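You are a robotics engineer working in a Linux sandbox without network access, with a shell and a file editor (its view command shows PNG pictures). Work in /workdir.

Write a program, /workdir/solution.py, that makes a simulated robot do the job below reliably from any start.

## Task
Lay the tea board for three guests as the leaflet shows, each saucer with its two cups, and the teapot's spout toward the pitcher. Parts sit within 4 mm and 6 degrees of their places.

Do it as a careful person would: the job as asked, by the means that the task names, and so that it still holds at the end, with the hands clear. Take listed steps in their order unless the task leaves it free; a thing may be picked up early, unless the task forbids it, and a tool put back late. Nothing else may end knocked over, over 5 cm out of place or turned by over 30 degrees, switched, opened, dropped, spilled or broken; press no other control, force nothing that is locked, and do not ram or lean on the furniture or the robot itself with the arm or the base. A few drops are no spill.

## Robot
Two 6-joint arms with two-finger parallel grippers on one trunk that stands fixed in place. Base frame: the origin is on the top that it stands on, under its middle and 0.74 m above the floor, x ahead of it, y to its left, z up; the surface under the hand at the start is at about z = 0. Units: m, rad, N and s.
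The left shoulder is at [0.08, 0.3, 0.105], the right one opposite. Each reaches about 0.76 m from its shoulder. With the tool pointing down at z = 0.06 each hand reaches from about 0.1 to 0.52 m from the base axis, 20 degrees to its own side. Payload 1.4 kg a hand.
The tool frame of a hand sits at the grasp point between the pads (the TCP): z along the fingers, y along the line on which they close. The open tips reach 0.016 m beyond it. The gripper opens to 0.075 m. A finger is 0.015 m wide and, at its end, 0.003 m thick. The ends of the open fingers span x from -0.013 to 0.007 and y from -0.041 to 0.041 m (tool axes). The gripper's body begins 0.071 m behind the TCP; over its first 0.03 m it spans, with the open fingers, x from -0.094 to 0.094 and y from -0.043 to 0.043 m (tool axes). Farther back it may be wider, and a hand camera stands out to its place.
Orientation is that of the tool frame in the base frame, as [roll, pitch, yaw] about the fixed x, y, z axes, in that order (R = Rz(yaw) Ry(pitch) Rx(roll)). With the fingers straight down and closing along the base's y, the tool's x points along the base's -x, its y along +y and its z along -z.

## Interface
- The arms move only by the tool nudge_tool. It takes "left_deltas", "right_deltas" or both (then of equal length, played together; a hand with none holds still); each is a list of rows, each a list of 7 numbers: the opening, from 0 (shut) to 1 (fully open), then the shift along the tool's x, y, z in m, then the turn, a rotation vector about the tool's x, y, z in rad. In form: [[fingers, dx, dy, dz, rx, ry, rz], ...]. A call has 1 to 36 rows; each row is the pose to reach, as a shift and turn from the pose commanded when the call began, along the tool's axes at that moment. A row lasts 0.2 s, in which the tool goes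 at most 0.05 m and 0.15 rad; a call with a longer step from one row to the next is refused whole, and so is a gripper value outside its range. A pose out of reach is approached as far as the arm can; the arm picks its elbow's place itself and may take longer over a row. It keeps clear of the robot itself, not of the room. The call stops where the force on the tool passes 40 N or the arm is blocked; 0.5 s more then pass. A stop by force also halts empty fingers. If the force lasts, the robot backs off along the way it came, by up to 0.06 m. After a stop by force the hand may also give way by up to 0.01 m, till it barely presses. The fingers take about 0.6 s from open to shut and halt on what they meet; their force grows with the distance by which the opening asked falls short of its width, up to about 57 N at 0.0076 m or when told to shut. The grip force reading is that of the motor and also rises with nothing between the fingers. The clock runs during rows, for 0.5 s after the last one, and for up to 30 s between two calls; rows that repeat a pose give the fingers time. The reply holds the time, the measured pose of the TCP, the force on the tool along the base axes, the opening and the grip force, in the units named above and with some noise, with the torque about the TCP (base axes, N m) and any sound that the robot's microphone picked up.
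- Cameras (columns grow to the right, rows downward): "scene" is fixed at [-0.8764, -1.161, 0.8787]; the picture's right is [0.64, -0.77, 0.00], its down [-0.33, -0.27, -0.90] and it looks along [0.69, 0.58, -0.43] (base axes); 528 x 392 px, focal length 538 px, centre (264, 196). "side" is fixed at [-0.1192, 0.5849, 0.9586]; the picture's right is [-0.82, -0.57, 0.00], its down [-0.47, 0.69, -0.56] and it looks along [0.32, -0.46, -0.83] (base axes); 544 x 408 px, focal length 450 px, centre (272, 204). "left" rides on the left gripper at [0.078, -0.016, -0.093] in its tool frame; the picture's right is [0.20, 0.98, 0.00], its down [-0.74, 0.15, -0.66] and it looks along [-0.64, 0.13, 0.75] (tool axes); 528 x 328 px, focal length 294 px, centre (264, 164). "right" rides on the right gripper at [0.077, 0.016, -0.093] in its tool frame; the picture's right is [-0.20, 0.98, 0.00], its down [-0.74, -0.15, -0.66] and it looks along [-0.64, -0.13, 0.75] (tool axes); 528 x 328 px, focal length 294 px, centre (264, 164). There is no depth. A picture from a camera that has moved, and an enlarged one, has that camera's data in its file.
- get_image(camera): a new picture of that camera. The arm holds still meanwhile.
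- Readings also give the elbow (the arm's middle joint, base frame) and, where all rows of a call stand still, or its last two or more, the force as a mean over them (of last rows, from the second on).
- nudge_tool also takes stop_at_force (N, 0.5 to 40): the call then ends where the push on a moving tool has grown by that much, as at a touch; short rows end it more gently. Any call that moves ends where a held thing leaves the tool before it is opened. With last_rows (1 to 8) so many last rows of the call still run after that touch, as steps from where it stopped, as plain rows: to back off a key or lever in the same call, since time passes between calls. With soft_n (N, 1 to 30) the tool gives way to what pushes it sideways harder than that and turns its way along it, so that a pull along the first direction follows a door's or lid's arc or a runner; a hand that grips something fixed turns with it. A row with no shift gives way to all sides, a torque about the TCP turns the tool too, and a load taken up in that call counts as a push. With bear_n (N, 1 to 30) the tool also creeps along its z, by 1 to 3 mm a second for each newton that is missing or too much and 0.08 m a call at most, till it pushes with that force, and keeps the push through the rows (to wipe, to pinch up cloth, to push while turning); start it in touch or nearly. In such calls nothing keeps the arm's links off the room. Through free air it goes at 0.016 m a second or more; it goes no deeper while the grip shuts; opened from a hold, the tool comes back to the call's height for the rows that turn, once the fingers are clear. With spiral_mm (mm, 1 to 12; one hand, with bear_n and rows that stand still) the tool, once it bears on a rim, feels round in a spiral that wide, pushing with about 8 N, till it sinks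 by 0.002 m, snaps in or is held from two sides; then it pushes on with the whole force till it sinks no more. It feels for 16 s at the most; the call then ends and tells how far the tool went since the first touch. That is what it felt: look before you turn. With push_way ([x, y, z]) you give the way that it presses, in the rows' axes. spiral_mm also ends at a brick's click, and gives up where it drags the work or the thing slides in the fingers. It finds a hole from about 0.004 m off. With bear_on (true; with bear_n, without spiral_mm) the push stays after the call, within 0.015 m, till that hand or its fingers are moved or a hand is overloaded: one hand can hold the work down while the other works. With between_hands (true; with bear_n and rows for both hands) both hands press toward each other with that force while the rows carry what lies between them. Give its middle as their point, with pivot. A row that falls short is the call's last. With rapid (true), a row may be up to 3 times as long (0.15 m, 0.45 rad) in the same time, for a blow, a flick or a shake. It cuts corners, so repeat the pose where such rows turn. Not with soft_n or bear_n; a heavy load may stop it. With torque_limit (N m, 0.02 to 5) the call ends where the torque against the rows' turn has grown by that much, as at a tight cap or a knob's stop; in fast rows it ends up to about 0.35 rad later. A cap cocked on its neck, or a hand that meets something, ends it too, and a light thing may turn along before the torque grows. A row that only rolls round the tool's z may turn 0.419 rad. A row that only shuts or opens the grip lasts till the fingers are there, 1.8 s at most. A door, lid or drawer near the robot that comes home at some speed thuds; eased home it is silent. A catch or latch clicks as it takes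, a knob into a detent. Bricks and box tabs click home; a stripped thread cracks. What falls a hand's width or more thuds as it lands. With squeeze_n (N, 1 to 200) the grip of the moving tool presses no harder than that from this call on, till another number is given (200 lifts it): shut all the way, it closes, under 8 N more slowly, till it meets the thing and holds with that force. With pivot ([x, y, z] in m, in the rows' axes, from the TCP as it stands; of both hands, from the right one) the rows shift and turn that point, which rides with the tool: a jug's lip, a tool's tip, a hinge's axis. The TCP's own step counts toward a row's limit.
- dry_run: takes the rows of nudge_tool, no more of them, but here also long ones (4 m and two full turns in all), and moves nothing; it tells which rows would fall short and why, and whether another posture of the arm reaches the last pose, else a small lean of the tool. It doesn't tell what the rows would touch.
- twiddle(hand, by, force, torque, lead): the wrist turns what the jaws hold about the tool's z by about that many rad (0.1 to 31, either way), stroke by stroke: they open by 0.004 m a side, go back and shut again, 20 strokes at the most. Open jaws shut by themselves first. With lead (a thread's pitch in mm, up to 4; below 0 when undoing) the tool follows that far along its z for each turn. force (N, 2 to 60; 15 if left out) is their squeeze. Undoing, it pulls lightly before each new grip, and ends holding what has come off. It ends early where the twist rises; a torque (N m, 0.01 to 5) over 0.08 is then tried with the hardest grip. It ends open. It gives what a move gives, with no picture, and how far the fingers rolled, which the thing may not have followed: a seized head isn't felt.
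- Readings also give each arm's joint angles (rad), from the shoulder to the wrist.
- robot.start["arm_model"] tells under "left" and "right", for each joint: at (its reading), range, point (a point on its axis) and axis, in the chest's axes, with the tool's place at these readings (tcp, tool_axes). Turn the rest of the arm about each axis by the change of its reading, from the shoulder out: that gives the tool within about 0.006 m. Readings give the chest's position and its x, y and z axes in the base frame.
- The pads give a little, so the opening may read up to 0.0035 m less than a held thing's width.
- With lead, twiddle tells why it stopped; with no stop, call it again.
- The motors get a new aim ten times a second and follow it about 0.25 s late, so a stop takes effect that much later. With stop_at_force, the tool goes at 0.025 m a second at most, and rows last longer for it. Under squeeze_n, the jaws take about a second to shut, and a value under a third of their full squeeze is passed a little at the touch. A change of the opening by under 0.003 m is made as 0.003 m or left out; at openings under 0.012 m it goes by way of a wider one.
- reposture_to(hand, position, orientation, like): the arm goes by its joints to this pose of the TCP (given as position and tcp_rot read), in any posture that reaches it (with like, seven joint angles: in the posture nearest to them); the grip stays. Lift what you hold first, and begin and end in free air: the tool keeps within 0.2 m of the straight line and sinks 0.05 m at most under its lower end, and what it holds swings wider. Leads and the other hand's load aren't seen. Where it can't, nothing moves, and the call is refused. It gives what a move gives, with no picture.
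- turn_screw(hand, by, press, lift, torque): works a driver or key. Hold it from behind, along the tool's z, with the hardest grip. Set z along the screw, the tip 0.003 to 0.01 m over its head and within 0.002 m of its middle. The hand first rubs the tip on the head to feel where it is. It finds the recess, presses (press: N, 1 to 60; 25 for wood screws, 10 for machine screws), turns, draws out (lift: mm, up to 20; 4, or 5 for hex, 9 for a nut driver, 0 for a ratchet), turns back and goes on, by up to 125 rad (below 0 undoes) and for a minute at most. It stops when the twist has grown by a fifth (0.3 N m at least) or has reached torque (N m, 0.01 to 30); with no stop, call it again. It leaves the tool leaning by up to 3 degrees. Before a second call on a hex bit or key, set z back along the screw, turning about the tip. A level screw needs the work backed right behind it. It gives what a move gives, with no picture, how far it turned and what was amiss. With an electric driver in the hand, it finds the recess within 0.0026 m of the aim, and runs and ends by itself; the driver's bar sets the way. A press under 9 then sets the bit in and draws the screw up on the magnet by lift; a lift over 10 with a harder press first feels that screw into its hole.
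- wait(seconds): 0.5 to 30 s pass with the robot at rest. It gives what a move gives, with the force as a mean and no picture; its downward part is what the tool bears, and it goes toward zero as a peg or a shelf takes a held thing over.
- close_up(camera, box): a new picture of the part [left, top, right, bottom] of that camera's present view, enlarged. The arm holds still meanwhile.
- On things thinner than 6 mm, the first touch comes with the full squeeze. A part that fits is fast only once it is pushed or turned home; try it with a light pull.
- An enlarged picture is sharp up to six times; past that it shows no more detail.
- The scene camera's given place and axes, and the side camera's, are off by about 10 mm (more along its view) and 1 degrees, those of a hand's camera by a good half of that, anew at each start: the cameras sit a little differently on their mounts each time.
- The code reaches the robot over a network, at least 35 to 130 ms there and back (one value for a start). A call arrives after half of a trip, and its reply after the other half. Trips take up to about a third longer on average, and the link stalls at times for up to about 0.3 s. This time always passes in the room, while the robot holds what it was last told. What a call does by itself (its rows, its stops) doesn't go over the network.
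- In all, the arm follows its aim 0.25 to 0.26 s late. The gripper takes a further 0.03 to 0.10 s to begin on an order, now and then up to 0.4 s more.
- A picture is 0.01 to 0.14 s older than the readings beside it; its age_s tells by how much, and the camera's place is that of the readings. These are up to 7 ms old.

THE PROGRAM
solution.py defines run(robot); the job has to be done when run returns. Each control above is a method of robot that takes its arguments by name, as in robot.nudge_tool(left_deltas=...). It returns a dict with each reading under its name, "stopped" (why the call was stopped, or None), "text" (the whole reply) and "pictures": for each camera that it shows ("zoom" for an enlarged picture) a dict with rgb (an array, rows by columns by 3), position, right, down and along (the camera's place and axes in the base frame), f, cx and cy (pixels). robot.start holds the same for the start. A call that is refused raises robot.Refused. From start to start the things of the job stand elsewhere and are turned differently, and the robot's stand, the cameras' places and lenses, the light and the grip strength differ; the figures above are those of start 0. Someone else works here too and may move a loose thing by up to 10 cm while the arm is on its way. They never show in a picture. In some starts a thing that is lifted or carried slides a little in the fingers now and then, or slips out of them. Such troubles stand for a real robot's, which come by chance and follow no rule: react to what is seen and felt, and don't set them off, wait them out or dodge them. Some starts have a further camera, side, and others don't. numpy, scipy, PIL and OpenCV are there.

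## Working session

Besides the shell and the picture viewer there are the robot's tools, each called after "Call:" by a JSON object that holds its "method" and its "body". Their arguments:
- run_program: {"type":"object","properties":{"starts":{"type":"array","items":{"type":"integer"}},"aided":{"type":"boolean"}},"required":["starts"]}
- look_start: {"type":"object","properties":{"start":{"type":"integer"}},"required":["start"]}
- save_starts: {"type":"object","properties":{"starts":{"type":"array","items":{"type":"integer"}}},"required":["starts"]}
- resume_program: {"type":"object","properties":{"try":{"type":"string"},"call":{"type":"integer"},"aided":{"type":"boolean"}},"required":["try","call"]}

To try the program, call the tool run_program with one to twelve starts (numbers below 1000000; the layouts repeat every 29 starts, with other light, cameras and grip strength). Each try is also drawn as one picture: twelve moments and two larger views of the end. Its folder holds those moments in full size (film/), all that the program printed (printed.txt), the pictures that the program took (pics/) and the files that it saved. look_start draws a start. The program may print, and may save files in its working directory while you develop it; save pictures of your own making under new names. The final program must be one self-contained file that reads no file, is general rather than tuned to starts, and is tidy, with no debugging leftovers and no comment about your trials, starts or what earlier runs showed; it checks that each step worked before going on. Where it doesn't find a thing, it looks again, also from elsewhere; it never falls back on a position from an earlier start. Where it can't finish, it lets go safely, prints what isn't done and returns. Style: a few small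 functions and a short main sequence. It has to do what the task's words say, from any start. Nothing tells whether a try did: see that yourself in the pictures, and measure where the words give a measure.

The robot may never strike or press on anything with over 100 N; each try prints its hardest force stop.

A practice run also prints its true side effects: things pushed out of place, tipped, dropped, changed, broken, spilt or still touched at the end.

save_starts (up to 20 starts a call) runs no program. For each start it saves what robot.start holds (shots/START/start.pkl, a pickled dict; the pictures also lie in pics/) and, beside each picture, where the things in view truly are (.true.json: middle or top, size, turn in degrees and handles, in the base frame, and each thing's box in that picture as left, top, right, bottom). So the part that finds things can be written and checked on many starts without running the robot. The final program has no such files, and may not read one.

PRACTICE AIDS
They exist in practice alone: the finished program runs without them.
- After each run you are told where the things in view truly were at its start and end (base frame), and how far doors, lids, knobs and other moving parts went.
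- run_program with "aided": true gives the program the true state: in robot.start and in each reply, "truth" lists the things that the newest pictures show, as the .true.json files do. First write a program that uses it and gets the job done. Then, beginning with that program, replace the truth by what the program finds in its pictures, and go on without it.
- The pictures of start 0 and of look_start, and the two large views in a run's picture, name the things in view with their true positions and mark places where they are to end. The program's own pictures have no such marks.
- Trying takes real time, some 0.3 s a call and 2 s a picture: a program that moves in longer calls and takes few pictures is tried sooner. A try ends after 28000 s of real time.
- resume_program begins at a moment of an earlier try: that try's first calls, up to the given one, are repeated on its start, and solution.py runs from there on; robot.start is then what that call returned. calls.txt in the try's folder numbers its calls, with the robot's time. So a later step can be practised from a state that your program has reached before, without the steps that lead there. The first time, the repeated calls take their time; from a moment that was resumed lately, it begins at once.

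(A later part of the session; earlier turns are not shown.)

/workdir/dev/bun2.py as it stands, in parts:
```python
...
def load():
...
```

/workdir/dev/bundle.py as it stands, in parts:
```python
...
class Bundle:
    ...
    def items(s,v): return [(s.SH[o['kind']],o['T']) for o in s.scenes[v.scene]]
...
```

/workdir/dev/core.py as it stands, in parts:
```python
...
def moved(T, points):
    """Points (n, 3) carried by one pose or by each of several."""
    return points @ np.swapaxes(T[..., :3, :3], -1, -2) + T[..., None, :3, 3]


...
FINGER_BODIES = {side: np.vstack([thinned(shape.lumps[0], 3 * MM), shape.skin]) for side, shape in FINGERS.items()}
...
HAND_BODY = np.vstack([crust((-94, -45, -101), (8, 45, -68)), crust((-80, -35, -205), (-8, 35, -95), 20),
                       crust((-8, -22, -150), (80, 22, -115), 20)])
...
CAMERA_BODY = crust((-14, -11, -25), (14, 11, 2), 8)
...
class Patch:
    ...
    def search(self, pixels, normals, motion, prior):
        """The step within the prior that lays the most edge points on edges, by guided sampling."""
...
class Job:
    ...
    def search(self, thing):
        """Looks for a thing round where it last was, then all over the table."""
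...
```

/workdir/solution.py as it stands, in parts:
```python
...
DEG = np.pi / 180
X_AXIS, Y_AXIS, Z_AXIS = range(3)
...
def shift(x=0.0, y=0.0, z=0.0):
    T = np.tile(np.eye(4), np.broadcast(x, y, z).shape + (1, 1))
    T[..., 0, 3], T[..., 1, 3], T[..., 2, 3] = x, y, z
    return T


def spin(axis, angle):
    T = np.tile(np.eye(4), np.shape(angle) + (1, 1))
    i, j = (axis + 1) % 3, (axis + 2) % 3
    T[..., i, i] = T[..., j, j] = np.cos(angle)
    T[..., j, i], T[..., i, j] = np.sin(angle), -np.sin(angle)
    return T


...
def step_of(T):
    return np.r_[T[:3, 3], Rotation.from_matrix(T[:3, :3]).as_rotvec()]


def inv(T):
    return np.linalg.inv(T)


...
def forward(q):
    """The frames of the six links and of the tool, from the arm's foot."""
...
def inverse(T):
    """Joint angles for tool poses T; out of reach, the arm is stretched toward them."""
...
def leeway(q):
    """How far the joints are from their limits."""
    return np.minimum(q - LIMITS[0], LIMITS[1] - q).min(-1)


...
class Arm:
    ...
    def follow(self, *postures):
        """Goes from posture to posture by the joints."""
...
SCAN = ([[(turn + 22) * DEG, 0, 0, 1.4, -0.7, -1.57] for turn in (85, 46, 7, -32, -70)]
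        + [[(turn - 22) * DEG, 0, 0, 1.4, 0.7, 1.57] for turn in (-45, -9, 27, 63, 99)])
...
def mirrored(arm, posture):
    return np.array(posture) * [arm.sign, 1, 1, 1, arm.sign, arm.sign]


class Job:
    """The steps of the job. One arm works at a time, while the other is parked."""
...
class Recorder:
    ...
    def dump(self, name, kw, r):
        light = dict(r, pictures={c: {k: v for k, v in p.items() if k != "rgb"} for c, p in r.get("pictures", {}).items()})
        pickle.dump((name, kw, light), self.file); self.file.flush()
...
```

View /workdir/runs/022_start1/film.png

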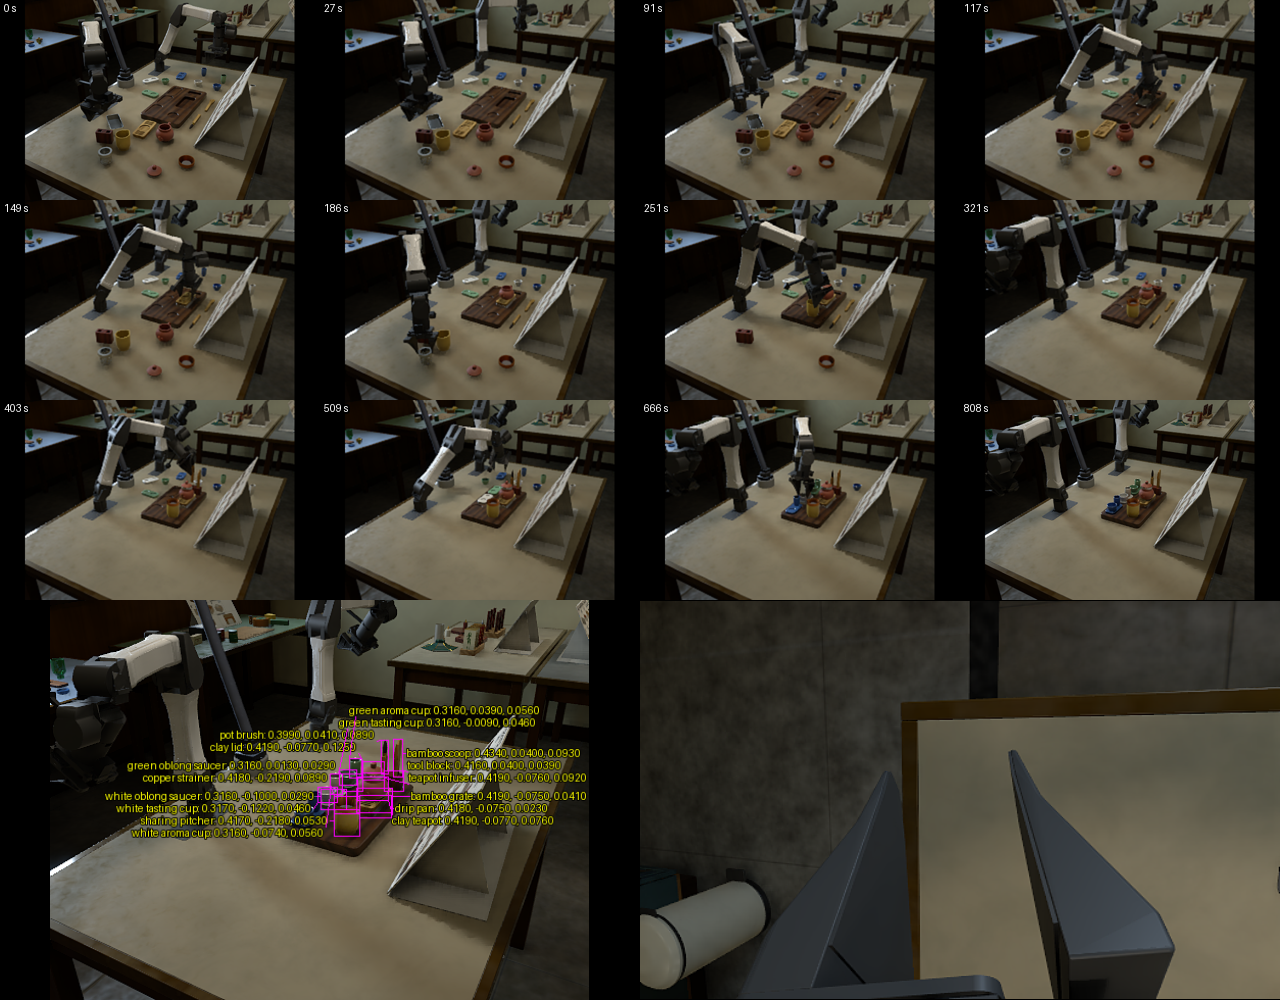

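```bash
cd /workdir; grep -v "^      see" runs/022_start2/log.txt | grep -v " find " | grep -v "circle 2.2\|grasp\|\] lower" | cut -c1-150 | head -150
```

```text
[40 61s] PLAN pan 1.4 left tilt 10 10 at [ 134.5 -136.9    0. ] 
[62 127s]    circle 3.5 [ 0.2 -0.4  7.4] [ 0.3  0.   7.4 -0.1 -0.7  0.4] F [ 3.2 -1.6 16.1]
[63 128s] release [ 1.  -2.   7.5 -0.6 -0.7  0.2] F [-1.5  0.1  1.8] gap 57.8
[66 130s] PLACED pan [-0.3  0.6  0.1 -0.2  0.1  0.2]
[66 130s] PLAN grate 1.1 left tilt 30 30 at [ 358.8 -170.6   -0. ] 
[83 155s] release [ 0.5 -1.3 -0.   0.  -0.4  0. ] F [ 3.5 -0.3  2.9] gap 57.8
[86 158s] PLACED grate [-0.3  0.3  0.1  0.2  0.1  0.1]
[86 158s] PLAN teapot 1.2 right tilt 40 40 at [ 453.2 -188.2   -0.1] 
[102 189s]    circle 3.5 [2.4 0.7 4.3] [ 1.   1.6  2.8  0.7 -0.8 -0.4] F [3.3 5.2 2.1]
[103 191s]    circle 5.0 [1.  1.6 2.8] [ 1.5  0.7  3.9  0.9 -0.8 -0.4] F [3.5 3.1 2.3]
[104 192s] blocked [ 3.5  2.3  5.1  1.3 -1.2 -0.7] F [-3.2 -3.1 -3.9] gap 51.5
[112 202s] release [ 1.4  2.   0.5  0.5 -0.4  0.2] F [2.8 3.8 2.1] gap 51.5
[115 204s] PLACED teapot [-0.1  0.3  0.1  0.1 -0.4  1.7]
[115 204s] PLAN infuser 1.2 right tilt 40 40 at [ 659.8 -211.1   -0. ] 
[133 229s] release [ 1.4  3.7  0.5  0.4 -0.3 -0.1] F [1.3 1.9 1. ] gap 50.8
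[136 232s] PLACED infuser [-0.3  0.2  0.   0.  -0.1  0. ]
[136 232s] PLAN lid 1.3 right tilt 45 45 at [ 215.7 -402.6    0. ] 
[156 263s]    circle 3.5 [0.7 0.5 3.4] [ 0.9  1.5  3.2  0.5 -0.3 -0.1] F [-0.5 -0.5 -0.1]
[157 266s]    circle 5.0 [0.9 1.5 3.2] [ 1.8  1.1  3.4  0.9 -0.6 -0.1] F [-2.5 -4.1 -2.5]
[158 266s] blocked [ 1.9  0.7  5.2  1.  -0.5 -0. ] F [3.8 2.7 1. ] gap 14.0
[166 276s] release [-0.8  0.6 -0.7  0.1  0.1  0.3] F [ 0.3  0.8 -0.5] gap 14.0
[169 278s] PLACED lid [ 0.1 -0.3 -0.1  0.   0.2  0.3]
[169 278s] PLAN pitcher 0.9 right tilt 30 30 at [ 545.  -132.7   -0.1] 
[191 310s]    circle 3.5 [-0.3 -1.   2.4] [-1.   0.1  0.4 -0.4  0.1  0. ] F [2.3 2.  2.9]
[191 310s] release [-1.6  1.6 -0.6 -0.8  0.2  0.8] F [2.3 2.  2.9] gap 56.5
[194 312s] PLACED pitcher [-0.1  0.2 -0.1  0.1 -0.   0.2]
[194 312s] PLAN strainer 0.8 right tilt 20 20 at [ 399.2 -340.5   -0. ] 
[209 335s] release [-1.5  0.3 -0.2 -0.1  0.1  0.2] F [3.5 3.3 3.2] gap 56.5
[212 337s] PLACED strainer [-0.1  0.4 -0.1 -0.  -0.   0.3]
[212 337s] PLAN block 1.8 left tilt 55 55 at [ 257.6 -228.9    0.1] 
[234 380s] release [ 0.6 -0.4  0.1  0.2 -0.3 -0. ] F [-1.  -0.3  2.7] gap 29.0
[237 382s] PLACED block [ 0.1  0.1 -0.   0.  -0.   0.1]
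[237 382s] PLAN scoop 2.0 left tilt -35 55 at [534.4  93.4   5.9] 
[247 398s] TROUBLE scoop the fingers missed the scoop
[247 398s] PLAN scoop 1.8 left tilt -40 50 at [534.4  93.5   5.9] 
[266 426s] release [ 0.1 -0.6 22.4  0.3 -0.5 -0.5] F [0.5 0.3 1.6] gap 11.5
[269 428s] PLACED scoop [-0.2  0.1 -0.1 -0.  -0.2  0. ]
[269 428s] PLAN brush 3.8 right tilt 35 35 at [549.2  72.5   5.7] ('spot', array([ 347.3, -176.4]))
[286 461s] ASIDE brush 
[286 461s] PLAN brush 2.3 left tilt -40 50 at [ 347.6 -176.1    6. ] 
[313 506s] release [-0.5 -1.6 20.8  0.2  0.6 -0.6] F [-0.8  0.2  0.5] gap 11.2
[316 509s] PLACED brush [ 0.2 -0.3  0.2  0.   0.3  3.4]
[316 509s] PLAN green saucer 0.8 left tilt 0 0 at [172.6 177.6  -0. ] 
[333 538s] release [ 0.2  0.   1.2 -0.1 -0.1  0. ] F [1.9 0.5 6.7] gap 49.8
[336 541s] PLACED green saucer [-0.2  0.5  0.2  0.  -0.2 -0. ]
[336 541s] PLAN white saucer 0.8 left tilt 10 10 at [119.  427.4   0. ] 
[339 547s] STOP None | ["left hand out of reach, approached as far as the arm can: row 1 (row 1: the arm would meet the robot's body; short by 0.007 m
[341 548s] STOP None | ["left hand out of reach, approached as far as the arm can: row 1 (row 1: the arm would meet the robot's body; short by 0.006 m
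[342 549s] STOP None | ["left hand out of reach, approached as far as the arm can: row 1 (row 1: the arm would meet the robot's body; short by 0.009 m
[343 550s] STOP None | ["left hand out of reach, approached as far as the arm can: row 1 (row 1: the arm would meet the robot's body; short by 0.01 m 
[344 551s] TROUBLE white saucer the fingers can't get at the white saucer
[344 551s] PLAN white saucer 0.8 left tilt 5 5 at [119.9 427.3   0.1] 
[361 574s] release [-0.2  0.8  0.9  0.2 -0.2  0.1] F [ 2.7 -2.9  8.4] gap 49.8
[364 578s] PLACED white saucer [-0.2 -0.4  0.1 -0.1  0.  -0.1]
[364 578s] PLAN blue saucer 0.9 left tilt 25 25 at [514.3 552.1   0. ] 
[380 607s]    circle 3.5 [0.9 0.8 2.4] [-0.8 -0.4  1.4  0.2 -0.  -0.2] F [ 2.4 -1.6 -1. ]
[381 608s] release [-0.8  0.1  0.8  0.1 -0.1 -0.2] F [ 2.7 -3.1  4.8] gap 49.8
[384 611s] PLACED blue saucer [ 0.1 -0.6  0.2  0.  -0.1  0.1]
[384 611s] PLAN green aroma cup 0.8 left tilt 10 10 at [381.6 393.9  -0. ] 
[399 637s] release [-0.6  0.1  0.  -0.2 -0.1  0.3] F [ 0.4 -0.8 10.7] gap 30.0
[402 641s] PLACED green aroma cup [ 0.2  0.3  0.1 -0.2  0.   0.2]
[402 641s] PLAN white aroma cup 0.8 left tilt 10 10 at [281.1 389.6   0. ] 
[417 663s] release [ 0.5 -0.2  1.  -0.4 -0.6 -0.4] F [ 1.4 -0.7  9.9] gap 30.5
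[420 667s] PLACED white aroma cup [ 0.2  0.5  0.2 -0.3  0.  -0.3]
[420 667s] PLAN blue aroma cup 0.8 left tilt 20 20 at [533.6 358.1  -0. ] 
[436 693s] release [ 0.4  0.7  0.4 -0.1  0.1 -0.3] F [ 2.7 -2.4  4.8] gap 30.0
[439 697s] PLACED blue aroma cup [-0.3  0.4  0.1 -0.1 -0.  -0.2]
[439 697s] PLAN green tasting cup 0.8 left tilt 10 10 at [458.8 380.6   0. ] 
[456 726s] release [ 0.5  0.6 -0.6 -0.1  0.  -0.1] F [ 2.3 -1.4  0. ] gap 45.0
[459 728s] PLACED green tasting cup [-0.2 -0.3 -0.   0.1  0.  -0.1]
[459 728s] PLAN white tasting cup 0.8 left tilt 10 10 at [325.5 483.6   0. ] 
[475 754s] release [-0.2 -0.7  0.1 -0.1 -0.4 -0.3] F [ 1.4 -0.6  0.7] gap 45.7
[478 757s] PLACED white tasting cup [ 0.3 -0.4  0.1  0.2 -0.  -0.3]
[478 757s] PLAN blue tasting cup 0.9 left tilt 20 20 at [219.4 308.7  -0.1] 
[481 763s] STOP None | ["left hand out of reach, approached as far as the arm can: row 3 (row 3: the arm would meet the robot's body; short by 0.004 m
[483 764s] STOP None | ["left hand out of reach, approached as far as the arm can: row 1 (row 1: the arm would meet the robot's body; short by 0.005 m
[484 765s] STOP None | ["left hand out of reach, approached as far as the arm can: row 1 (row 1: the arm would meet the robot's body; short by 0.007 m
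[485 766s] STOP None | ["left hand out of reach, approached as far as the arm can: row 1 (row 1: the arm would meet the robot's body; short by 0.007 m
[486 767s] TROUBLE blue tasting cup the fingers can't get at the blue tasting cup
[486 767s] PLAN blue tasting cup 0.9 left tilt 20 20 at [219.8 308.5  -0.1] 
[487 769s] STOP None | ["left hand out of reach, approached as far as the arm can: row 3 (row 3: the arm would meet the robot's body; short by 0.002 m
[488 769s] TROUBLE blue tasting cup the blue tasting cup has to be taken in another way
[488 769s] PLAN blue tasting cup 0.9 left tilt 20 20 at [219.8 308.5  -0.1] 
[493 774s] STOP None | ["left hand out of reach, approached as far as the arm can: row 1 (row 1: the arm would meet the robot's body; short by 0.005 m
[494 775s] STOP None | ["left hand out of reach, approached as far as the arm can: row 1 (row 1: the arm would meet the robot's body; short by 0.006 m
[495 776s] STOP None | ["left hand out of reach, approached as far as the arm can: row 1 (row 1: the arm would meet the robot's body; short by 0.005 m
[496 777s] TROUBLE blue tasting cup the fingers can't get at the blue tasting cup
[496 777s] PLAN blue tasting cup 0.9 left tilt 20 20 at [220.  308.5  -0.2] 
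[501 782s] STOP None | ["left hand out of reach, approached as far as the arm can: row 1 (row 1: the arm would meet the robot's body; short by 0.004 m
[502 783s] STOP None | ["left hand out of reach, approached as far as the arm can: row 1 (row 1: the arm would meet the robot's body; short by 0.005 m
[503 784s] STOP None | ["left hand out of reach, approached as far as the arm can: row 1 (row 1: the arm would meet the robot's body; short by 0.005 m
[504 785s] TROUBLE blue tasting cup the fingers can't get at the blue tasting cup
[504 785s] PLAN blue tasting cup 0.9 left tilt 20 20 at [220.3 308.5  -0.2] 
[507 789s] STOP None | ["left hand out of reach, approached as far as the arm can: row 3 (row 3: the arm would meet the robot's body; short by 0.004 m
[509 790s] STOP None | ["left hand out of reach, approached as far as the arm can: row 1 (row 1: the arm would meet the robot's body; short by 0.004 m
[510 791s] STOP None | ["left hand out of reach, approached as far as the arm can: row 1 (row 1: the arm would meet the robot's body; short by 0.006 m
[511 792s] STOP None | ["left hand out of reach, approached as far as the arm can: row 1 (row 1: the arm would meet the robot's body; short by 0.007 m
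[512 793s] TROUBLE blue tasting cup the fingers can't get at the blue tasting cup
[512 793s] PLAN blue tasting cup 0.9 left tilt 20 20 at [220.4 308.5  -0.2] 
[515 797s] STOP None | ["left hand out of reach, approached as far as the arm can: row 3 (row 3: the arm would meet the robot's body; short by 0.004 m
[517 798s] STOP None | ["left hand out of reach, approached as far as the arm can: row 1 (row 1: the arm would meet the robot's body; short by 0.004 m
[518 798s] STOP None | ["left hand out of reach, approached as far as the arm can: row 1 (row 1: the arm would meet the robot's body; short by 0.007 m
[519 799s] STOP None | ["left hand out of reach, approached as far as the arm can: row 1 (row 1: the arm would meet the robot's body; short by 0.007 m
[520 801s] TROUBLE blue tasting cup the fingers can't get at the blue tasting cup
[520 801s] PLAN blue tasting cup 0.9 left tilt 20 20 at [220.6 308.5  -0.2] 
[525 805s] STOP None | ["left hand out of reach, approached as far as the arm can: row 1 (row 1: the arm would meet the robot's body; short by 0.004 m
[526 806s] STOP None | ["left hand out of reach, approached as far as the arm can: row 1 (row 1: the arm would meet the robot's body; short by 0.007 m
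[527 807s] STOP None | ["left hand out of reach, approached as far as the arm can: row 1 (row 1: the arm would meet the robot's body; short by 0.006 m
[528 808s] TROUBLE blue tasting cup the fingers can't get at the blue tasting cup
[528 808s] PLAN blue tasting cup 0.9 left tilt 20 20 at [220.8 308.5  -0.2] 
[531 812s] STOP None | ["left hand out of reach, approached as far as the arm can: row 3 (row 3: the arm would meet the robot's body; short by 0.006 m
[533 813s] STOP None | ["left hand out of reach, approached as far as the arm can: row 1 (row 1: the arm would meet the robot's body; short by 0.005 m
[534 814s] STOP None | ["left hand out of reach, approached as far as the arm can: row 1 (row 1: the arm would meet the robot's body; short by 0.007 m
[535 815s] STOP None | ["left hand out of reach, approached as far as the arm can: row 1 (row 1: the arm would meet the robot's body; short by 0.007 m
[536 816s] TROUBLE blue tasting cup the fingers can't get at the blue tasting cup
[536 816s] PLAN blue tasting cup 0.9 left tilt 20 20 at [220.9 308.5  -0.2] 
[539 820s] STOP None | ["left hand out of reach, approached as far as the arm can: row 3 (row 3: the arm would meet the robot's body; short by 0.005 m
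[541 821s] STOP None | ["left hand out of reach, approached as far as the arm can: row 1 (row 1: the arm would meet the robot's body; short by 0.004 m
[542 822s] STOP None | ["left hand out of reach, approached as far as the arm can: row 1 (row 1: the arm would meet the robot's body; short by 0.008 m
[543 822s] STOP None | ["left hand out of reach, approached as far as the arm can: row 1 (row 1: the arm would meet the robot's body; short by 0.007 m
[544 824s] TROUBLE blue tasting cup the fingers can't get at the blue tasting cup
[544 824s] PLAN blue tasting cup 0.9 left tilt 20 20 at [221.  308.6  -0.2] 
[549 828s] STOP None | ["left hand out of reach, approached as far as the arm can: row 1 (row 1: the arm would meet the robot's body; short by 0.004 m
[550 829s] STOP None | ["left hand out of reach, approached as far as the arm can: row 1 (row 1: the arm would meet the robot's body; short by 0.006 m
[551 830s] STOP None | ["left hand out of reach, approached as far as the arm can: row 1 (row 1: the arm would meet the robot's body; short by 0.007 m
[552 832s] TROUBLE blue tasting cup the fingers can't get at the blue tasting cup
[552 832s] PLAN blue tasting cup 0.9 left tilt 20 20 at [221.1 308.6  -0.2] 
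[555 835s] STOP None | ["left hand out of reach, approached as far as the arm can: row 3 (row 3: the arm would meet the robot's body; short by 0.006 m
[557 836s] STOP None | ["left hand out of reach, approached as far as the arm can: row 1 (row 1: the arm would meet the robot's body; short by 0.004 m
[558 837s] STOP None | ["left hand out of reach, approached as far as the arm can: row 1 (row 1: the arm would meet the robot's body; short by 0.008 m
[559 838s] STOP None | ["left hand out of reach, approached as far as the arm can: row 1 (row 1: the arm would meet the robot's body; short by 0.008 m
[560 839s] TROUBLE blue tasting cup the fingers can't get at the blue tasting cup
[560 839s] PLAN blue tasting cup 0.9 left tilt 20 20 at [221.3 308.6  -0.2] 
[565 844s] STOP None | ["left hand out of reach, approached as far as the arm can: row 2 (row 2: the arm would meet the robot's body; short by 0.01 m 
[566 845s] STOP None | ["left hand out of reach, approached as far as the arm can: row 1 (row 1: the arm would meet the robot's body; short by 0.004 m
[567 846s] STOP None | ["left hand out of reach, approached as far as the arm can: row 1 (row 1: the arm would meet the robot's body; short by 0.005 m
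[568 847s] TROUBLE blue tasting cup the fingers can't get at the blue tasting cup
[568 847s] PLAN blue tasting cup 0.9 left tilt 20 20 at [221.3 308.6  -0.2] 
[571 850s] STOP None | ["left hand out of reach, approached as far as the arm can: row 3 (row 3: the arm would meet the robot's body; short by 0.006 m
[573 852s] STOP None | ["left hand out of reach, approached as far as the arm can: row 1 (row 1: the arm would meet the robot's body; short by 0.004 m
[574 852s] STOP None | ["left hand out of reach, approached as far as the arm can: row 1 (row 1: the arm would meet the robot's body; short by 0.007 m
[575 853s] STOP None | ["left hand out of reach, approached as far as the arm can: row 1 (row 1: the arm would meet the robot's body; short by 0.007 m
[576 854s] TROUBLE blue tasting cup the fingers can't get at the blue tasting cup
[576 854s] PLAN blue tasting cup 0.9 left tilt 20 20 at [221.5 308.7  -0.2] 
[579 858s] STOP None | ["left hand out of reach, approached as far as the arm can: row 3 (row 3: the arm would meet the robot's body; short by 0.006 m
[581 859s] STOP None | ["left hand out of reach, approached as far as the arm can: row 2 (row 2: the arm would meet the robot's body; short by 0.012 m
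[582 860s] STOP None | ["left hand out of reach, approached as far as the arm can: row 1 (row 1: the arm would meet the robot's body; short by 0.006 m
[583 861s] STOP None | ["left hand out of reach, approached as far as the arm can: row 1 (row 1: the arm would meet the robot's body; short by 0.008 m
[584 862s] TROUBLE blue tasting cup the fingers can't get at the blue tasting cup
[585 866s] END real 1050 cpu 111
```

```bash
cd /workdir/dev; grep "STOP" ../runs/022_start2/log.txt | head -5 | cut -c1-600; cat probe_env.py | head -40; cat replay.py | head -30
```

```text
[339 547s] STOP None | ["left hand out of reach, approached as far as the arm can: row 1 (row 1: the arm would meet the robot's body; short by 0.007 m and 0.0 rad)", "left joints allow a turn about the tool's z of: [0.0, -0.524]"]
[341 548s] STOP None | ["left hand out of reach, approached as far as the arm can: row 1 (row 1: the arm would meet the robot's body; short by 0.006 m and 0.0 rad)", "left joints allow a turn about the tool's z of: [0.0, -0.524]"]
[342 549s] STOP None | ["left hand out of reach, approached as far as the arm can: row 1 (row 1: the arm would meet the robot's body; short by 0.009 m and 0.0 rad)", "left joints allow a turn about the tool's z of: [0.0, -0.524]"]
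[343 550s] STOP None | ["left hand out of reach, approached as far as the arm can: row 1 (row 1: the arm would meet the robot's body; short by 0.01 m and 0.0 rad)", "left joints allow a turn about the tool's z of: [0.0, -0.524]"]
[481 763s] STOP None | ["left hand out of reach, approached as far as the arm can: row 3 (row 3: the arm would meet the robot's body; short by 0.004 m and 0.0 rad)", "left joints allow a turn about the tool's z of: [1.047, 0.0]"]


def plain_run(robot):
    job = Job(robot); job.survey(); relief = Relief(job.world.solids())
    cases = [(50, 0), (60, 0), (70, 0), (85, 0), (65, 30), (65, -30), (65, 60), (65, -60), (70, 90), (70, -90), (85, 90)]
    for tilt, roll in cases:
        options = []
        for arm in job.arms:
            body = arm.body(0.0)
            for az in np.arange(-100, 101, 4):
                for r in np.arange(0.45, 0.72, 0.02):
                    H = arm.base @ spin(Z_AXIS, az * DEG) @ shift(r) @ spin(Y_AXIS, np.pi - tilt * DEG) @ spin(Z_AXIS, roll * DEG)
                    H = shift(z=-moved(H, body)[:, 2].min()) @ H; P = moved(H, body); low = P[P[:, 2] < 0.05]
                    q = arm.joints(np.stack([shift(z=z) @ H for z in (-0.03, 0.03)]))
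                    if leeway(q).min() > 0.03 and np.abs(low[:, 1]).max() < 0.6 and 0.0 < low[:, 0].min() and low[:, 0].max() < 0.66:
                        options.append((-relief.room(arm.cloud(q[0], body).clip([-9, -9, 0.001], 9), 0) + 0.002 * (arm is not job.busy), arm, H))
        if not options: say("none", tilt, roll); continue
        room, arm, H = min(options, key=lambda o: o[0]); arm.opening = 0.0
        try: job.travel(arm, arm.joints(shift(z=0.025) @ H))
        except Failed as e: say("failed", e); continue
        job.look(arm); arm.glide(shift(z=0.012) @ H); job.look(arm); trace = []
        for z in np.arange(0.008, -0.032, -0.004):
            goal = shift(z=z) @ H; arm.glide(goal); P = moved(arm.pose, arm.body(0.0)); f = DEV["last"][arm.side + "_ft_force"][2]
            trace.append((z * 1e3, P[:, 2].min() * 1e3, f))
            if f - trace[0][2] > 12: break
        k = P[:, 2].argmin(); say("ENV", arm.side, tilt, roll, "room", room, "at", H[:3, 3] * 1e3, "lowest", arm.body(0.0)[k] * 1e3, "tip z", moved(arm.pose, np.array([[0, 0, 0.014]]))[0, 2] * 1e3, "\n", np.array(trace).T)
        if (tilt, roll) == (70, 0): job.robot.get_image(camera="scene")
        arm.glide(shift(z=0.04) @ H)
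    job.park()
"""Replays a run with its own solution.py (or with core.py + hooks if 'new'), dumping the looks."""
import sys,os,pickle,importlib.util,numpy as np
from PIL import Image
class Done(BaseException): pass
def records(run):
    f=open(f'{run}/rec.pkl','rb'); out=[]
    while True:
        try: out.append(pickle.load(f))
        except EOFError: return out
import functools,glob
@functools.cache
def files(run):
    F=sorted((f for f in glob.glob(f'{run}/pics/*.png') if '/000_' not in f),key=lambda f:int(os.path.basename(f).split('_')[0]))
    return dict(zip([k for k,r in enumerate(records(run)) if r[0] in('get_image','close_up')],F))
def with_pics(run,k,r):
    for c,p in r.get('pictures',{}).items(): p['rgb']=np.array(Image.open(files(run)[k] if k else f'{run}/pics/000_{c}.png'))[...,:3]
    return r
class Stub:
    Refused=Done
    def __init__(s,run,last=None): s.run,s.R,s.k=run,records(run)[:last],0; s.start=with_pics(run,0,s.R[0][2])
    def __getattr__(s,name):
        def call(**kw):
            s.k+=1
            if s.k>=len(s.R) or s.R[s.k][0]!=name: print('replay ends at',s.k,name); raise Done
            r=s.R[s.k][2]; return with_pics(s.run,s.k,dict(r,pictures={c:dict(p) for c,p in r.get('pictures',{}).items()}))
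        return call
def module(path):
    spec=importlib.util.spec_from_file_location('sol',path); m=importlib.util.module_from_spec(spec); sys.modules['sol']=m; spec.loader.exec_module(m); return m
if __name__=='__main__':
    run=os.path.abspath(sys.argv[1]); m=module(run+'/solution.py'); stub=Stub(run); f=open(run+'/looks.pkl','wb'); look=m.Job.look
```

```bash
cd /workdir/dev; cat > probe_self.py <<'EOF'


def run(robot):
    import pickle
    job = Job(robot); out = []
    for arm in job.arms[::-1]:
        for p in SCAN: arm.follow(mirrored(arm, p))
    arm = job.arms[0]; arm.opening = 1.0
    arm.follow(np.array([0, -0.2, -0.2, 1.4, 0, 0]), np.array([0, 0.3, 0, 1.3, 0, 0]))
    rng = np.random.default_rng(1)
    while len(out) < 500:
        az, z, tilt, turn, lean = rng.uniform(-100, 100), rng.choice([0.015, 0.03, 0.05, 0.08, 0.12, 0.17, 0.22]), rng.uniform(-45, 50), rng.uniform(-120, 120), 0
        H = arm.base @ spin(Z_AXIS, az * DEG) @ shift(np.linspace(0.27, 0.06, 27), 0, z) @ spin(Z_AXIS, turn * DEG) @ spin(Y_AXIS, np.pi - tilt * DEG)
        q = inverse(inv(arm.base) @ H); ok = leeway(q) > 0.01
        n = len(ok) if ok.all() else ok.argmin()
        if n < 8: continue
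        lead = arm.base @ forward(np.linspace(arm.q, q[0], 10)[1:-1])[:, 6]
        poses = np.vstack([lead, H[:n]])
        try: r = robot.dry_run(left_deltas=[[1.0, *step_of(inv(arm.reading) @ T)] for T in poses])
        except robot.Refused as e: print(e); r = dict(text="refused")
        out.append((poses, r["text"], arm.camera.local))
    pickle.dump(out, open("self.pkl", "wb"))
EOF
cp ../solution.py sol_keep.py; python mk.py probe_self.py; cat mk.py
```

```text
import glob,sys
def source(*extra): return ''.join(open(f).read() for f in sorted(glob.glob('/workdir/dev/src/p*.py'))+['/workdir/dev/'+e for e in extra]).rstrip()+'\n'
if __name__=='__main__':
    open('/workdir/dev/core.py','w').write(source())
    if len(sys.argv)>1: open('/workdir/solution.py','w').write(source(*[a for a in sys.argv[1:] if a!='final']))
```

Call:
{"method": "run_program", "body": {"starts": [2], "aided": true}}

```text
start 2: the program crashed; ended at 6 s after 1 calls; force stops 0; side effects: none; picture: runs/023_start2/film.png
truly, at the start (base frame, m): drip pan middle [0.144, -0.135, 0.015], turned -8.0 degrees; bamboo grate middle [0.369, -0.164, 0.009], turned -94.0 degrees; clay teapot middle [0.463, -0.182, 0.031], turned -82.0 degrees; teapot infuser middle [0.669, -0.2, 0.024], turned -128.0 degrees; clay lid middle [0.23, -0.399, 0.016], turned -66.0 degrees; sharing pitcher middle [0.553, -0.124, 0.033], turned -79.0 degrees; copper strainer middle [0.411, -0.334, 0.01], turned -142.0 degrees; tool block middle [0.268, -0.226, 0.025], turned -41.0 degrees; bamboo scoop middle [0.542, 0.17, 0.006], turned -2.0 degrees; pot brush middle [0.542, 0.017, 0.006], turned 170.0 degrees; green oblong saucer middle [0.176, 0.178, 0.008], turned 112.0 degrees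; green tasting cup middle [0.457, 0.386, 0.015], turned -27.0 degrees; green aroma cup middle [0.38, 0.399, 0.025], turned 38.0 degrees; white oblong saucer middle [0.117, 0.425, 0.008], turned 7.0 degrees; white tasting cup middle [0.322, 0.487, 0.015], turned 143.0 degrees; white aroma cup middle [0.279, 0.392, 0.025], turned -84.0 degrees
truly, at the end (base frame, m): drip pan middle [0.144, -0.135, 0.015], turned -8.0 degrees; bamboo grate middle [0.369, -0.164, 0.009], turned -94.0 degrees; clay teapot middle [0.463, -0.182, 0.031], turned -82.0 degrees; teapot infuser middle [0.669, -0.2, 0.024], turned -128.0 degrees; clay lid middle [0.23, -0.399, 0.016], turned -66.0 degrees; sharing pitcher middle [0.553, -0.124, 0.033], turned -79.0 degrees; copper strainer middle [0.411, -0.334, 0.01], turned -142.0 degrees; tool block middle [0.268, -0.226, 0.025], turned -41.0 degrees; bamboo scoop middle [0.542, 0.17, 0.006], turned -2.0 degrees; pot brush middle [0.542, 0.017, 0.006], turned 170.0 degrees; green oblong saucer middle [0.176, 0.178, 0.008], turned 112.0 degrees; green tasting cup middle [0.457, 0.386, 0.015], turned -27.0 degrees; green aroma cup middle [0.38, 0.399, 0.025], turned 38.0 degrees; white oblong saucer middle [0.117, 0.425, 0.008], turned 7.0 degrees; white tasting cup middle [0.322, 0.487, 0.015], turned 143.0 degrees; white aroma cup middle [0.279, 0.392, 0.025], turned -84.0 degrees
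Traceback (most recent call last):
  File "solution.py", line 1774, in run
    for p in SCAN: arm.follow(mirrored(arm, p))
                   ~~~~~~~~~~^^^^^^^^^^^^^^^^^^
  File "solution.py", line 1249, in follow
    if self.play([step_of(inv(self.reading) @ pose) for pose in poses[k:k + 30]]):
       ~~~~~~~~~^^^^^^^^^^^^^^^^^^^^^^^^^^^^^^^^^^^^^^^^^^^^^^^^^^^^^^^^^^^^^^^^^
  File "solution.py", line 1234, in play
    note("play", self, steps, options, reply)
    ^^^^
NameError: name 'note' is not defined. Did you mean: 'None'?
```

```bash
cd /workdir/dev; printf '\n\ndef note(*a): pass\n' >> probe_self.py; python mk.py probe_self.py
```

```text
(no output)
```

Call:
{"method": "run_program", "body": {"starts": [2], "aided": true}}

```text
start 2: the program ran to its end; ended at 119 s after 521 calls; force stops 0; side effects: none; picture: runs/024_start2/film.png
truly, at the start (base frame, m): drip pan middle [0.144, -0.135, 0.015], turned -8.0 degrees; bamboo grate middle [0.369, -0.164, 0.009], turned -94.0 degrees; clay teapot middle [0.463, -0.182, 0.031], turned -82.0 degrees; teapot infuser middle [0.669, -0.2, 0.024], turned -128.0 degrees; clay lid middle [0.23, -0.399, 0.016], turned -66.0 degrees; sharing pitcher middle [0.553, -0.124, 0.033], turned -79.0 degrees; copper strainer middle [0.411, -0.334, 0.01], turned -142.0 degrees; tool block middle [0.268, -0.226, 0.025], turned -41.0 degrees; bamboo scoop middle [0.542, 0.17, 0.006], turned -2.0 degrees; pot brush middle [0.542, 0.017, 0.006], turned 170.0 degrees; green oblong saucer middle [0.176, 0.178, 0.008], turned 112.0 degrees; green tasting cup middle [0.457, 0.386, 0.015], turned -27.0 degrees; green aroma cup middle [0.38, 0.399, 0.025], turned 38.0 degrees; white oblong saucer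 middle [0.117, 0.425, 0.008], turned 7.0 degrees; white tasting cup middle [0.322, 0.487, 0.015], turned 143.0 degrees; white aroma cup middle [0.279, 0.392, 0.025], turned -84.0 degrees
truly, at the end (base frame, m): drip pan middle [0.144, -0.135, 0.015], turned -8.0 degrees; bamboo grate middle [0.369, -0.164, 0.009], turned -94.0 degrees; clay teapot middle [0.463, -0.182, 0.031], turned -82.0 degrees; teapot infuser middle [0.669, -0.2, 0.024], turned -128.0 degrees; clay lid middle [0.23, -0.399, 0.016], turned -66.0 degrees; sharing pitcher middle [0.553, -0.124, 0.033], turned -79.0 degrees; copper strainer middle [0.411, -0.334, 0.01], turned -142.0 degrees; tool block middle [0.268, -0.226, 0.025], turned -41.0 degrees; bamboo scoop middle [0.542, 0.17, 0.006], turned -2.0 degrees; pot brush middle [0.542, 0.017, 0.006], turned 170.0 degrees; green oblong saucer middle [0.176, 0.178, 0.008], turned 112.0 degrees; green tasting cup middle [0.457, 0.386, 0.015], turned -27.0 degrees; green aroma cup middle [0.38, 0.399, 0.025], turned 38.0 degrees; white oblong saucer middle [0.117, 0.425, 0.008], turned 7.0 degrees; white tasting cup middle [0.322, 0.487, 0.015], turned 143.0 degrees; white aroma cup middle [0.279, 0.392, 0.025], turned -84.0 degrees
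```

```bash
cd /workdir/dev; python mk.py hooks.py; cat > u1.py <<'EOF'
from core import *
import pickle,re,collections
np.set_printoptions(precision=0,suppress=True,linewidth=200)
D=pickle.load(open('../runs/024_start2/self.pkl','rb'))
C=collections.Counter()
for P,t,cam in D:
    for m in re.findall(r'row \d+: ([^;)]*)',t): C[re.sub(r'[\d.]+','#',m)]+=1
print(C)
for P,t,cam in D[:6]: print(len(P),t[:500]); print()
EOF
python u1.py
```

```text
Counter({"the arm would meet the robot's body": 382, 'joint # at its end (# is at the shoulder': 8})
17 every row is in reach

35 left hand would fall short: row 30, 31, 32, 33, 34, 35 (row 30: the arm would meet the robot's body; short by 0.012 m and 0.0 rad; no clear posture reaches the last pose from here)

35 left hand would fall short: row 30, 31, 32, 33, 34, 35 (row 30: the arm would meet the robot's body; short by 0.006 m and 0.0 rad; no clear posture reaches the last pose from here)

35 left hand would fall short: row 30, 31, 32, 33, 34, 35 (row 30: the arm would meet the robot's body; short by 0.005 m and 0.0 rad; no clear posture reaches the last pose from here)

35 left hand would fall short: row 30, 31, 32, 33, 34, 35 (row 30: the arm would meet the robot's body; short by 0.012 m and 0.0 rad; no clear posture reaches the last pose from here)

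35 left hand would fall short: row 24, 25, 26, 27, 28, 29, 30, 31, 32, 33, 34, 35 (row 24: the arm would meet the robot's body; short by 0.007 m and 0.0 rad; no clear posture reaches the last pose from here)
```

```bash
cd /workdir/dev; cat > u1.py <<'EOF'
from core import *
import pickle,re,collections
np.set_printoptions(precision=0,suppress=True,linewidth=200)
D=pickle.load(open('../runs/024_start2/self.pkl','rb'))
base=shift(0.06,0.3); cam=D[0][2]
B=[];FREE=[]
for P,t,_ in D:
    m=re.search(r"row (\d+): the arm would meet the robot's body; short by ([\d.]+) m",t)
    k=int(m[1])-1 if m else len(P)
    if 'joint' in t: continue
    if m and k<9: print('early',k,t[-120:]); continue
    FREE+=list(inv(base)@P[8:k])
    if m: B.append(inv(base)@(P[k]+P[k-1])/2)
B=np.array(B);FREE=np.array(FREE); print(len(B),len(FREE))
pickle.dump((B,FREE,cam),open('selfb.pkl','wb'))
parts=dict(fing=np.vstack([c+[0,s*.0375,0] for s,c in FINGER_BODIES.items()]),hand=HAND_BODY,cam=moved(cam,CAMERA_BODY))
rows=[]
for T in B:
    q=inverse(T); r=[T[2,3]*1e3,np.hypot(*T[:2,3])*1e3,*q/DEG]
    for n,c in parts.items():
        X=moved(T,c); d=np.hypot(X[:,0],X[:,1]); r+=[d.min()*1e3,X[d.argmin(),2]*1e3]
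    rows.append(r)
rows=np.array(rows); o=np.argsort(rows[:,8:13:2].min(1))
print('z r q1..6 | fing d,z | hand d,z | cam d,z'); print(rows[o][::7])
EOF
python u1.py
```

```text
early 7 : the arm would meet the robot's body; short by 0.021 m and 0.017 rad; no clear posture reaches the last pose from here)
early 8 9: the arm would meet the robot's body; short by 0.03 m and 0.175 rad; no clear posture reaches the last pose from here)
early 7 : the arm would meet the robot's body; short by 0.042 m and 0.314 rad; no clear posture reaches the last pose from here)
early 8 : the arm would meet the robot's body; short by 0.028 m and 0.175 rad; no clear posture reaches the last pose from here)
early 7 : the arm would meet the robot's body; short by 0.006 m and 0.017 rad; no clear posture reaches the last pose from here)
early 8 : the arm would meet the robot's body; short by 0.053 m and 0.367 rad; another posture of the arm reaches the last pose)
early 6  posture reaches the last pose from here; it does with the tool turned by [0.175, -0.07, 0.175] rad about the base axes)
early 8 : the arm would meet the robot's body; short by 0.012 m and 0.052 rad; no clear posture reaches the last pose from here)
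early 8 : the arm would meet the robot's body; short by 0.028 m and 0.087 rad; no clear posture reaches the last pose from here)
early 7 : the arm would meet the robot's body; short by 0.033 m and 0.192 rad; no clear posture reaches the last pose from here)
early 7 : the arm would meet the robot's body; short by 0.007 m and 0.052 rad; another posture of the arm reaches the last pose)
early 8 : the arm would meet the robot's body; short by 0.038 m and 0.244 rad; no clear posture reaches the last pose from here)
early 8 : the arm would meet the robot's body; short by 0.038 m and 0.122 rad; no clear posture reaches the last pose from here)
early 8 : the arm would meet the robot's body; short by 0.043 m and 0.262 rad; no clear posture reaches the last pose from here)
early 8 9: the arm would meet the robot's body; short by 0.03 m and 0.244 rad; no clear posture reaches the last pose from here)
early 8 : the arm would meet the robot's body; short by 0.009 m and 0.017 rad; no clear posture reaches the last pose from here)
early 7 : the arm would meet the robot's body; short by 0.004 m and 0.035 rad; another posture of the arm reaches the last pose)
early 8 : the arm would meet the robot's body; short by 0.045 m and 0.192 rad; no clear posture reaches the last pose from here)
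early 7 : the arm would meet the robot's body; short by 0.016 m and 0.087 rad; no clear posture reaches the last pose from here)
early 8 : the arm would meet the robot's body; short by 0.028 m and 0.017 rad; another posture of the arm reaches the last pose)
early 7 : the arm would meet the robot's body; short by 0.038 m and 0.209 rad; no clear posture reaches the last pose from here)
early 8 : the arm would meet the robot's body; short by 0.034 m and 0.192 rad; no clear posture reaches the last pose from here)
early 8 9: the arm would meet the robot's body; short by 0.015 m and 0.07 rad; no clear posture reaches the last pose from here)
early 8 : the arm would meet the robot's body; short by 0.031 m and 0.035 rad; no clear posture reaches the last pose from here)
early 8 : the arm would meet the robot's body; short by 0.043 m and 0.035 rad; no clear posture reaches the last pose from here)
early 7 8: the arm would meet the robot's body; short by 0.025 m and 0.14 rad; no clear posture reaches the last pose from here)
early 6 : the arm would meet the robot's body; short by 0.018 m and 0.122 rad; no clear posture reaches the last pose from here)
early 8 : the arm would meet the robot's body; short by 0.034 m and 0.227 rad; no clear posture reaches the last pose from here)
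early 7 8: the arm would meet the robot's body; short by 0.02 m and 0.035 rad; no clear posture reaches the last pose from here)
early 8 9: the arm would meet the robot's body; short by 0.032 m and 0.14 rad; no clear posture reaches the last pose from here)
early 8 9: the arm would meet the robot's body; short by 0.048 m and 5.48 rad; no clear posture reaches the last pose from here)
early 8 : the arm would meet the robot's body; short by 0.035 m and 0.244 rad; no clear posture reaches the last pose from here)
350 7869
z r q1..6 | fing d,z | hand d,z | cam d,z
[[ 120.  104.   86.  -41.   41.   77.   -3.   13.   83.  175.    4.  213.    1.  182.]
 [  80.   72.   87.  -39.   50.   77.    1.  -13.   61.  138.    3.  210.   26.  176.]
 [ 120.   88.  -39.  -30.   38.   84.    1.   20.   69.  106.   24.  238.   16.  243.]
 [ 120.   88.  -73.  -33.   39.   84.    0.   25.   63.  158.   33.  235.   26.  230.]
 [ 120.  177.   26.  -42.   45.   56.   -6.   11.  139.  166.   29.  206.   33.  156.]
 [  80.  129. -107.  -55.   59.   70.   43.  -67.   63.  116.   34.  267.   70.   98.]
 [  15.  145.   17.  -30.   61.   46.    5.  -20.  114.   70.   36.  141.   58.  103.]
 [  50.  201.   42.  -56.   72.   27.   -0.    0.  159.   84.   37.   92.   53.   50.]
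 [  80.  169.   21.  -28.   45.   58.   -4.   16.  140.  134.   51.  203.   40.  154.]
 [  50.  113.  -71.  -26.   52.   64.    0.  -24.   87.  108.   42.  200.   65.  159.]
 [  30.   80.   46.   -2.   53.   67.  -11.  -20.   43.   21.   55.  169.   71.  147.]
 [  15.  121.  -15.  -24.   67.   58.   20.   63.   46.   55.   63.   66.  111.  132.]
 [  30.  201.  -17.  -40.   67.   27.   -4.    5.  163.   73.   48.  103.   54.   52.]
 [  50.  104.   28.   -1.   42.   72.    2.    3.   95.   40.   77.  187.   50.  189.]
 [  80.  113.   40.  -33.   48.   75.    1.   60.   51.  138.   67.  148.   96.  181.]
 [  80.  121.   21.  -45.   53.   71.  -27.   66.   53.  127.   51.  164.   70.  127.]
 [  30.  153.   81.  -10.   46.   56.    1.   14.  138.   16.   76.  149.   53.  140.]
 [  80.  121.   74.  -33.   51.   76.  -10.  -70.   54.  133.   70.  165.  144.  191.]
 [  80.  104.  -73.  -25.   46.   75.    4.   34.   65.  138.   62.  238.   54.  208.]
 [  80.  121.   83.  -35.   48.   79.  -10.   98.   55.  144.   72.  155.  144.  165.]
 [  30.  121.  -67.    0.   43.   65.    2.    6.  109.   19.   81.  165.   55.  164.]
 [  80.  112.  -76.  -36.   48.   72.    7.  -50.   56.  136.   62.  179.   98.  167.]
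 [  80.  121.  -77.  -35.   48.   73.    9.  -66.   56.  136.   71.  178.  127.  166.]
 [  30.  161.  -34.  -10.   46.   55.    0.    4.  156.   28.   83.  146.   57.  137.]
 [  80.  104.   92.  -13.   47.   79.  -16.  -34.   57.  125.   73.  144.  102.  201.]
 [  80.  129.   66.  -33.   49.   79.  -35.   99.   59.  123.   75.  131.  114.  122.]
 [  15.  129.  -12.  -28.   60.   52.   -5.   39.   82.   72.   69.  118.   59.   96.]
 [  80.  121.    1.  -30.   47.   73.   -0.  -55.   61.  138.   76.  148.  120.  179.]
 [  15.  129.   31.  -32.   62.   59.   27.  -89.   61.   64.   78.   98.  143.   71.]
 [  30.  121.  -10.  -22.   56.   61.    6.   50.   63.   88.   78.   98.   93.  138.]
 [ 120.  104.  -52.  -21.   37.   86.   -8.  -34.   63.  168.   71.  251.   93.  234.]
 [  80.  137.  -29.  -16.   54.   74.  -30.  -51.   64.  114.   81.  166.  136.  203.]
 [  30.  121.  -47.  -30.   58.   59.   -4.   49.   65.   87.   74.  130.   78.  118.]
 [  50.  129.  -25.  -33.   54.   68.   20.  -87.   65.  105.   82.  126.  150.  119.]
 [  15.  145.   10.  -42.   69.   49.  -37.   67.   73.   56.   65.   88.   71.   29.]
 [  30.  129.   18.  -29.   57.   67.  -26.  101.   66.   87.   83.  124.  136.   89.]
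 [  50.  129.   10.  -22.   54.   66.  -12.  -58.   67.  108.   84.  118.  138.  164.]
 [  30.  137.  -23.  -32.   59.   62.   30.  -89.   67.   77.   83.  119.  142.   79.]
 [  50.  137.   37.  -35.   55.   64.   22.  -75.   68.  101.   80.  140.  134.  113.]
 [  15.  169.  -71.  -31.   63.   41.  -17.   43.  111.   65.   82.  118.   70.   68.]
 [  50.  137.   78.  -23.   52.   65.   -8.  -63.   75.  108.   92.  118.  147.  159.]
 [  15.  161.   51.  -25.   60.   54.    4.   99.   79.   68.   96.  111.  178.  118.]
 [  15.  145.   52.  -21.   57.   54.    0.   64.   83.   73.   99.   83.  123.  115.]
 [  30.  129.   47.   13.   41.   69.   17.   23.   88.   22.  113.  170.   91.  174.]
 [  30.  153.   79.  -12.   54.   58.  -18.  -59.   90.   87.  107.   97.  159.  148.]
 [  15.  209.   59.  -33.   71.   21.  -41.   49.  135.   48.   91.  155.   93.    8.]
 [  15.  161.   80.  -22.   58.   54.  -30.   90.   93.   62.  110.  105.  142.   68.]
 [  30.  161.  -70.  -22.   54.   58.    1.   83.   97.   87.  114.   97.  160.  131.]
 [  15.  169.   72.  -17.   58.   52.   10.   81.  101.   66.  118.   98.  165.  124.]
 [  15.  169.   89.  -20.   55.   53.  -21.   87.  105.   67.  122.  101.  156.   84.]]
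```

```bash
cd /workdir/dev; cat > u2.py <<'EOF'
from core import *
import pickle,re
from scipy.optimize import differential_evolution
np.set_printoptions(precision=0,suppress=True,linewidth=200)
D=pickle.load(open('../runs/024_start2/self.pkl','rb')); base=shift(0.06,0.3)
BAD=[];FREE=[]
for P,t,_ in D:
    m=re.search(r"row (\d+): the arm would meet the robot's body",t)
    k=int(m[1])-1 if m else len(P)
    if 'joint' in t: continue
    FREE+=list(inv(base)@P[3:k])
    if m: BAD.append(inv(base)@P[k])
BAD=np.array(BAD);FREE=np.array(FREE)
E=BAD[np.hypot(BAD[:,0,3],BAD[:,1,3])>0.225]
for T in E[::3]: print(T[:3,3]*1e3,inverse(T)/DEG,T[:3,2]*100)
def gap(T,x):
    x=x.reshape(-1,5); X=moved(T,x[:,:3]*[1,0,1]); side=np.abs(T[:,:2,3]*T[:,:2,1]).sum(1)*0
    X=np.concatenate([moved(T,x[:,:3]),moved(T,x[:,:3]*[1,-1,1])],1); r=np.tile(x[:,3],2); top=np.tile(x[:,4],2)
    return (np.sqrt(X[...,0]**2+X[...,1]**2+np.maximum(X[...,2]-top,0)**2)-r).min(1)
for n in (1,2,3):
    def f(x):
        a,b=gap(BAD,x),gap(FREE[::3],x)
        return 30*np.maximum(a,0).mean()+np.maximum(-b,0).mean()*8
    r=differential_evolution(f,[(-.12,.12),(0,.06),(-.25,.02),(0.03,.25),(0,.4)]*n,seed=0,maxiter=150,popsize=10,tol=1e-4)
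    a,b=gap(BAD,r.x),gap(FREE,r.x)
    print(r.x.reshape(-1,5)*1e3,'bad gap pct',np.percentile(a,[5,50,90,97,100])*1e3,'free forbidden',(b<0).mean(),(b<-.02).mean())
EOF
OMP_NUM_THREADS=1 python u2.py
```

```text
[  54. -267.   25.] [-78.   6.  31.  53.  14. -76.] [ 24.   3. -97.]
[  71. -263.   23.] [-95.  17.  27.  56.  20.  57.] [ 35.  13. -93.]
[   2. -270.  120.] [-111.    9.   14.   78.   22.   63.] [ 42.   3. -91.]
[  89. -260.   23.] [-97.  16.  32.  50.  31.  58.] [ 53.   6. -84.]
[  41. -270.   25.] [-86.   9.  28.  51.  -3.  48.] [  -5.   -4. -100.]
[  -3. -270.   30.] [-87.  34.   1.  78.  -4.  -9.] [ -9.  38. -92.]
[  64. -262.   30.] [-75.   3.  32.  55.  13. -90.] [ 21.   6. -98.]
[   2. -270.   15.] [-92.  19.  19.  57.   1.  10.] [  2.  10. -99.]
[ -14. -270.  120.] [ -85.   -3.   18.   75.    1. -100.] [   2.    1. -100.]
[   8. -270.   80.] [-90.   1.  22.  58.  -4.  25.] [ -7. -14. -99.]
[  20. -273.   56.] [-91.  16.  14.  66.   3.  24.] [  5.   9. -99.]
[  14. -274.   25.] [-83.  10.  26.  51.   2. -35.] [   4.   -4. -100.]
[  17. -269.   80.] [-102.    6.   22.   67.   10.   69.] [ 19.   3. -98.]
[[  15.   60. -100.  228.    0.]] bad gap pct [-111.  -55.    1.   42.   87.] free forbidden 0.39146873485215705 0.2744546776539021
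[[  13.   60. -149.  250.    0.]
 [ -12.    4.  -30.  118.   98.]] bad gap pct [-97. -38.  -1.  54. 106.] free forbidden 0.3251575375666505 0.2046534173533689
[[  94.   12. -153.   33.  238.]
 [  11.   60. -152.  250.    0.]
 [ -22.    9.   -7.  116.   79.]] bad gap pct [-94. -35.  -0.  57. 109.] free forbidden 0.31381483276781386 0.19205041202132817
```

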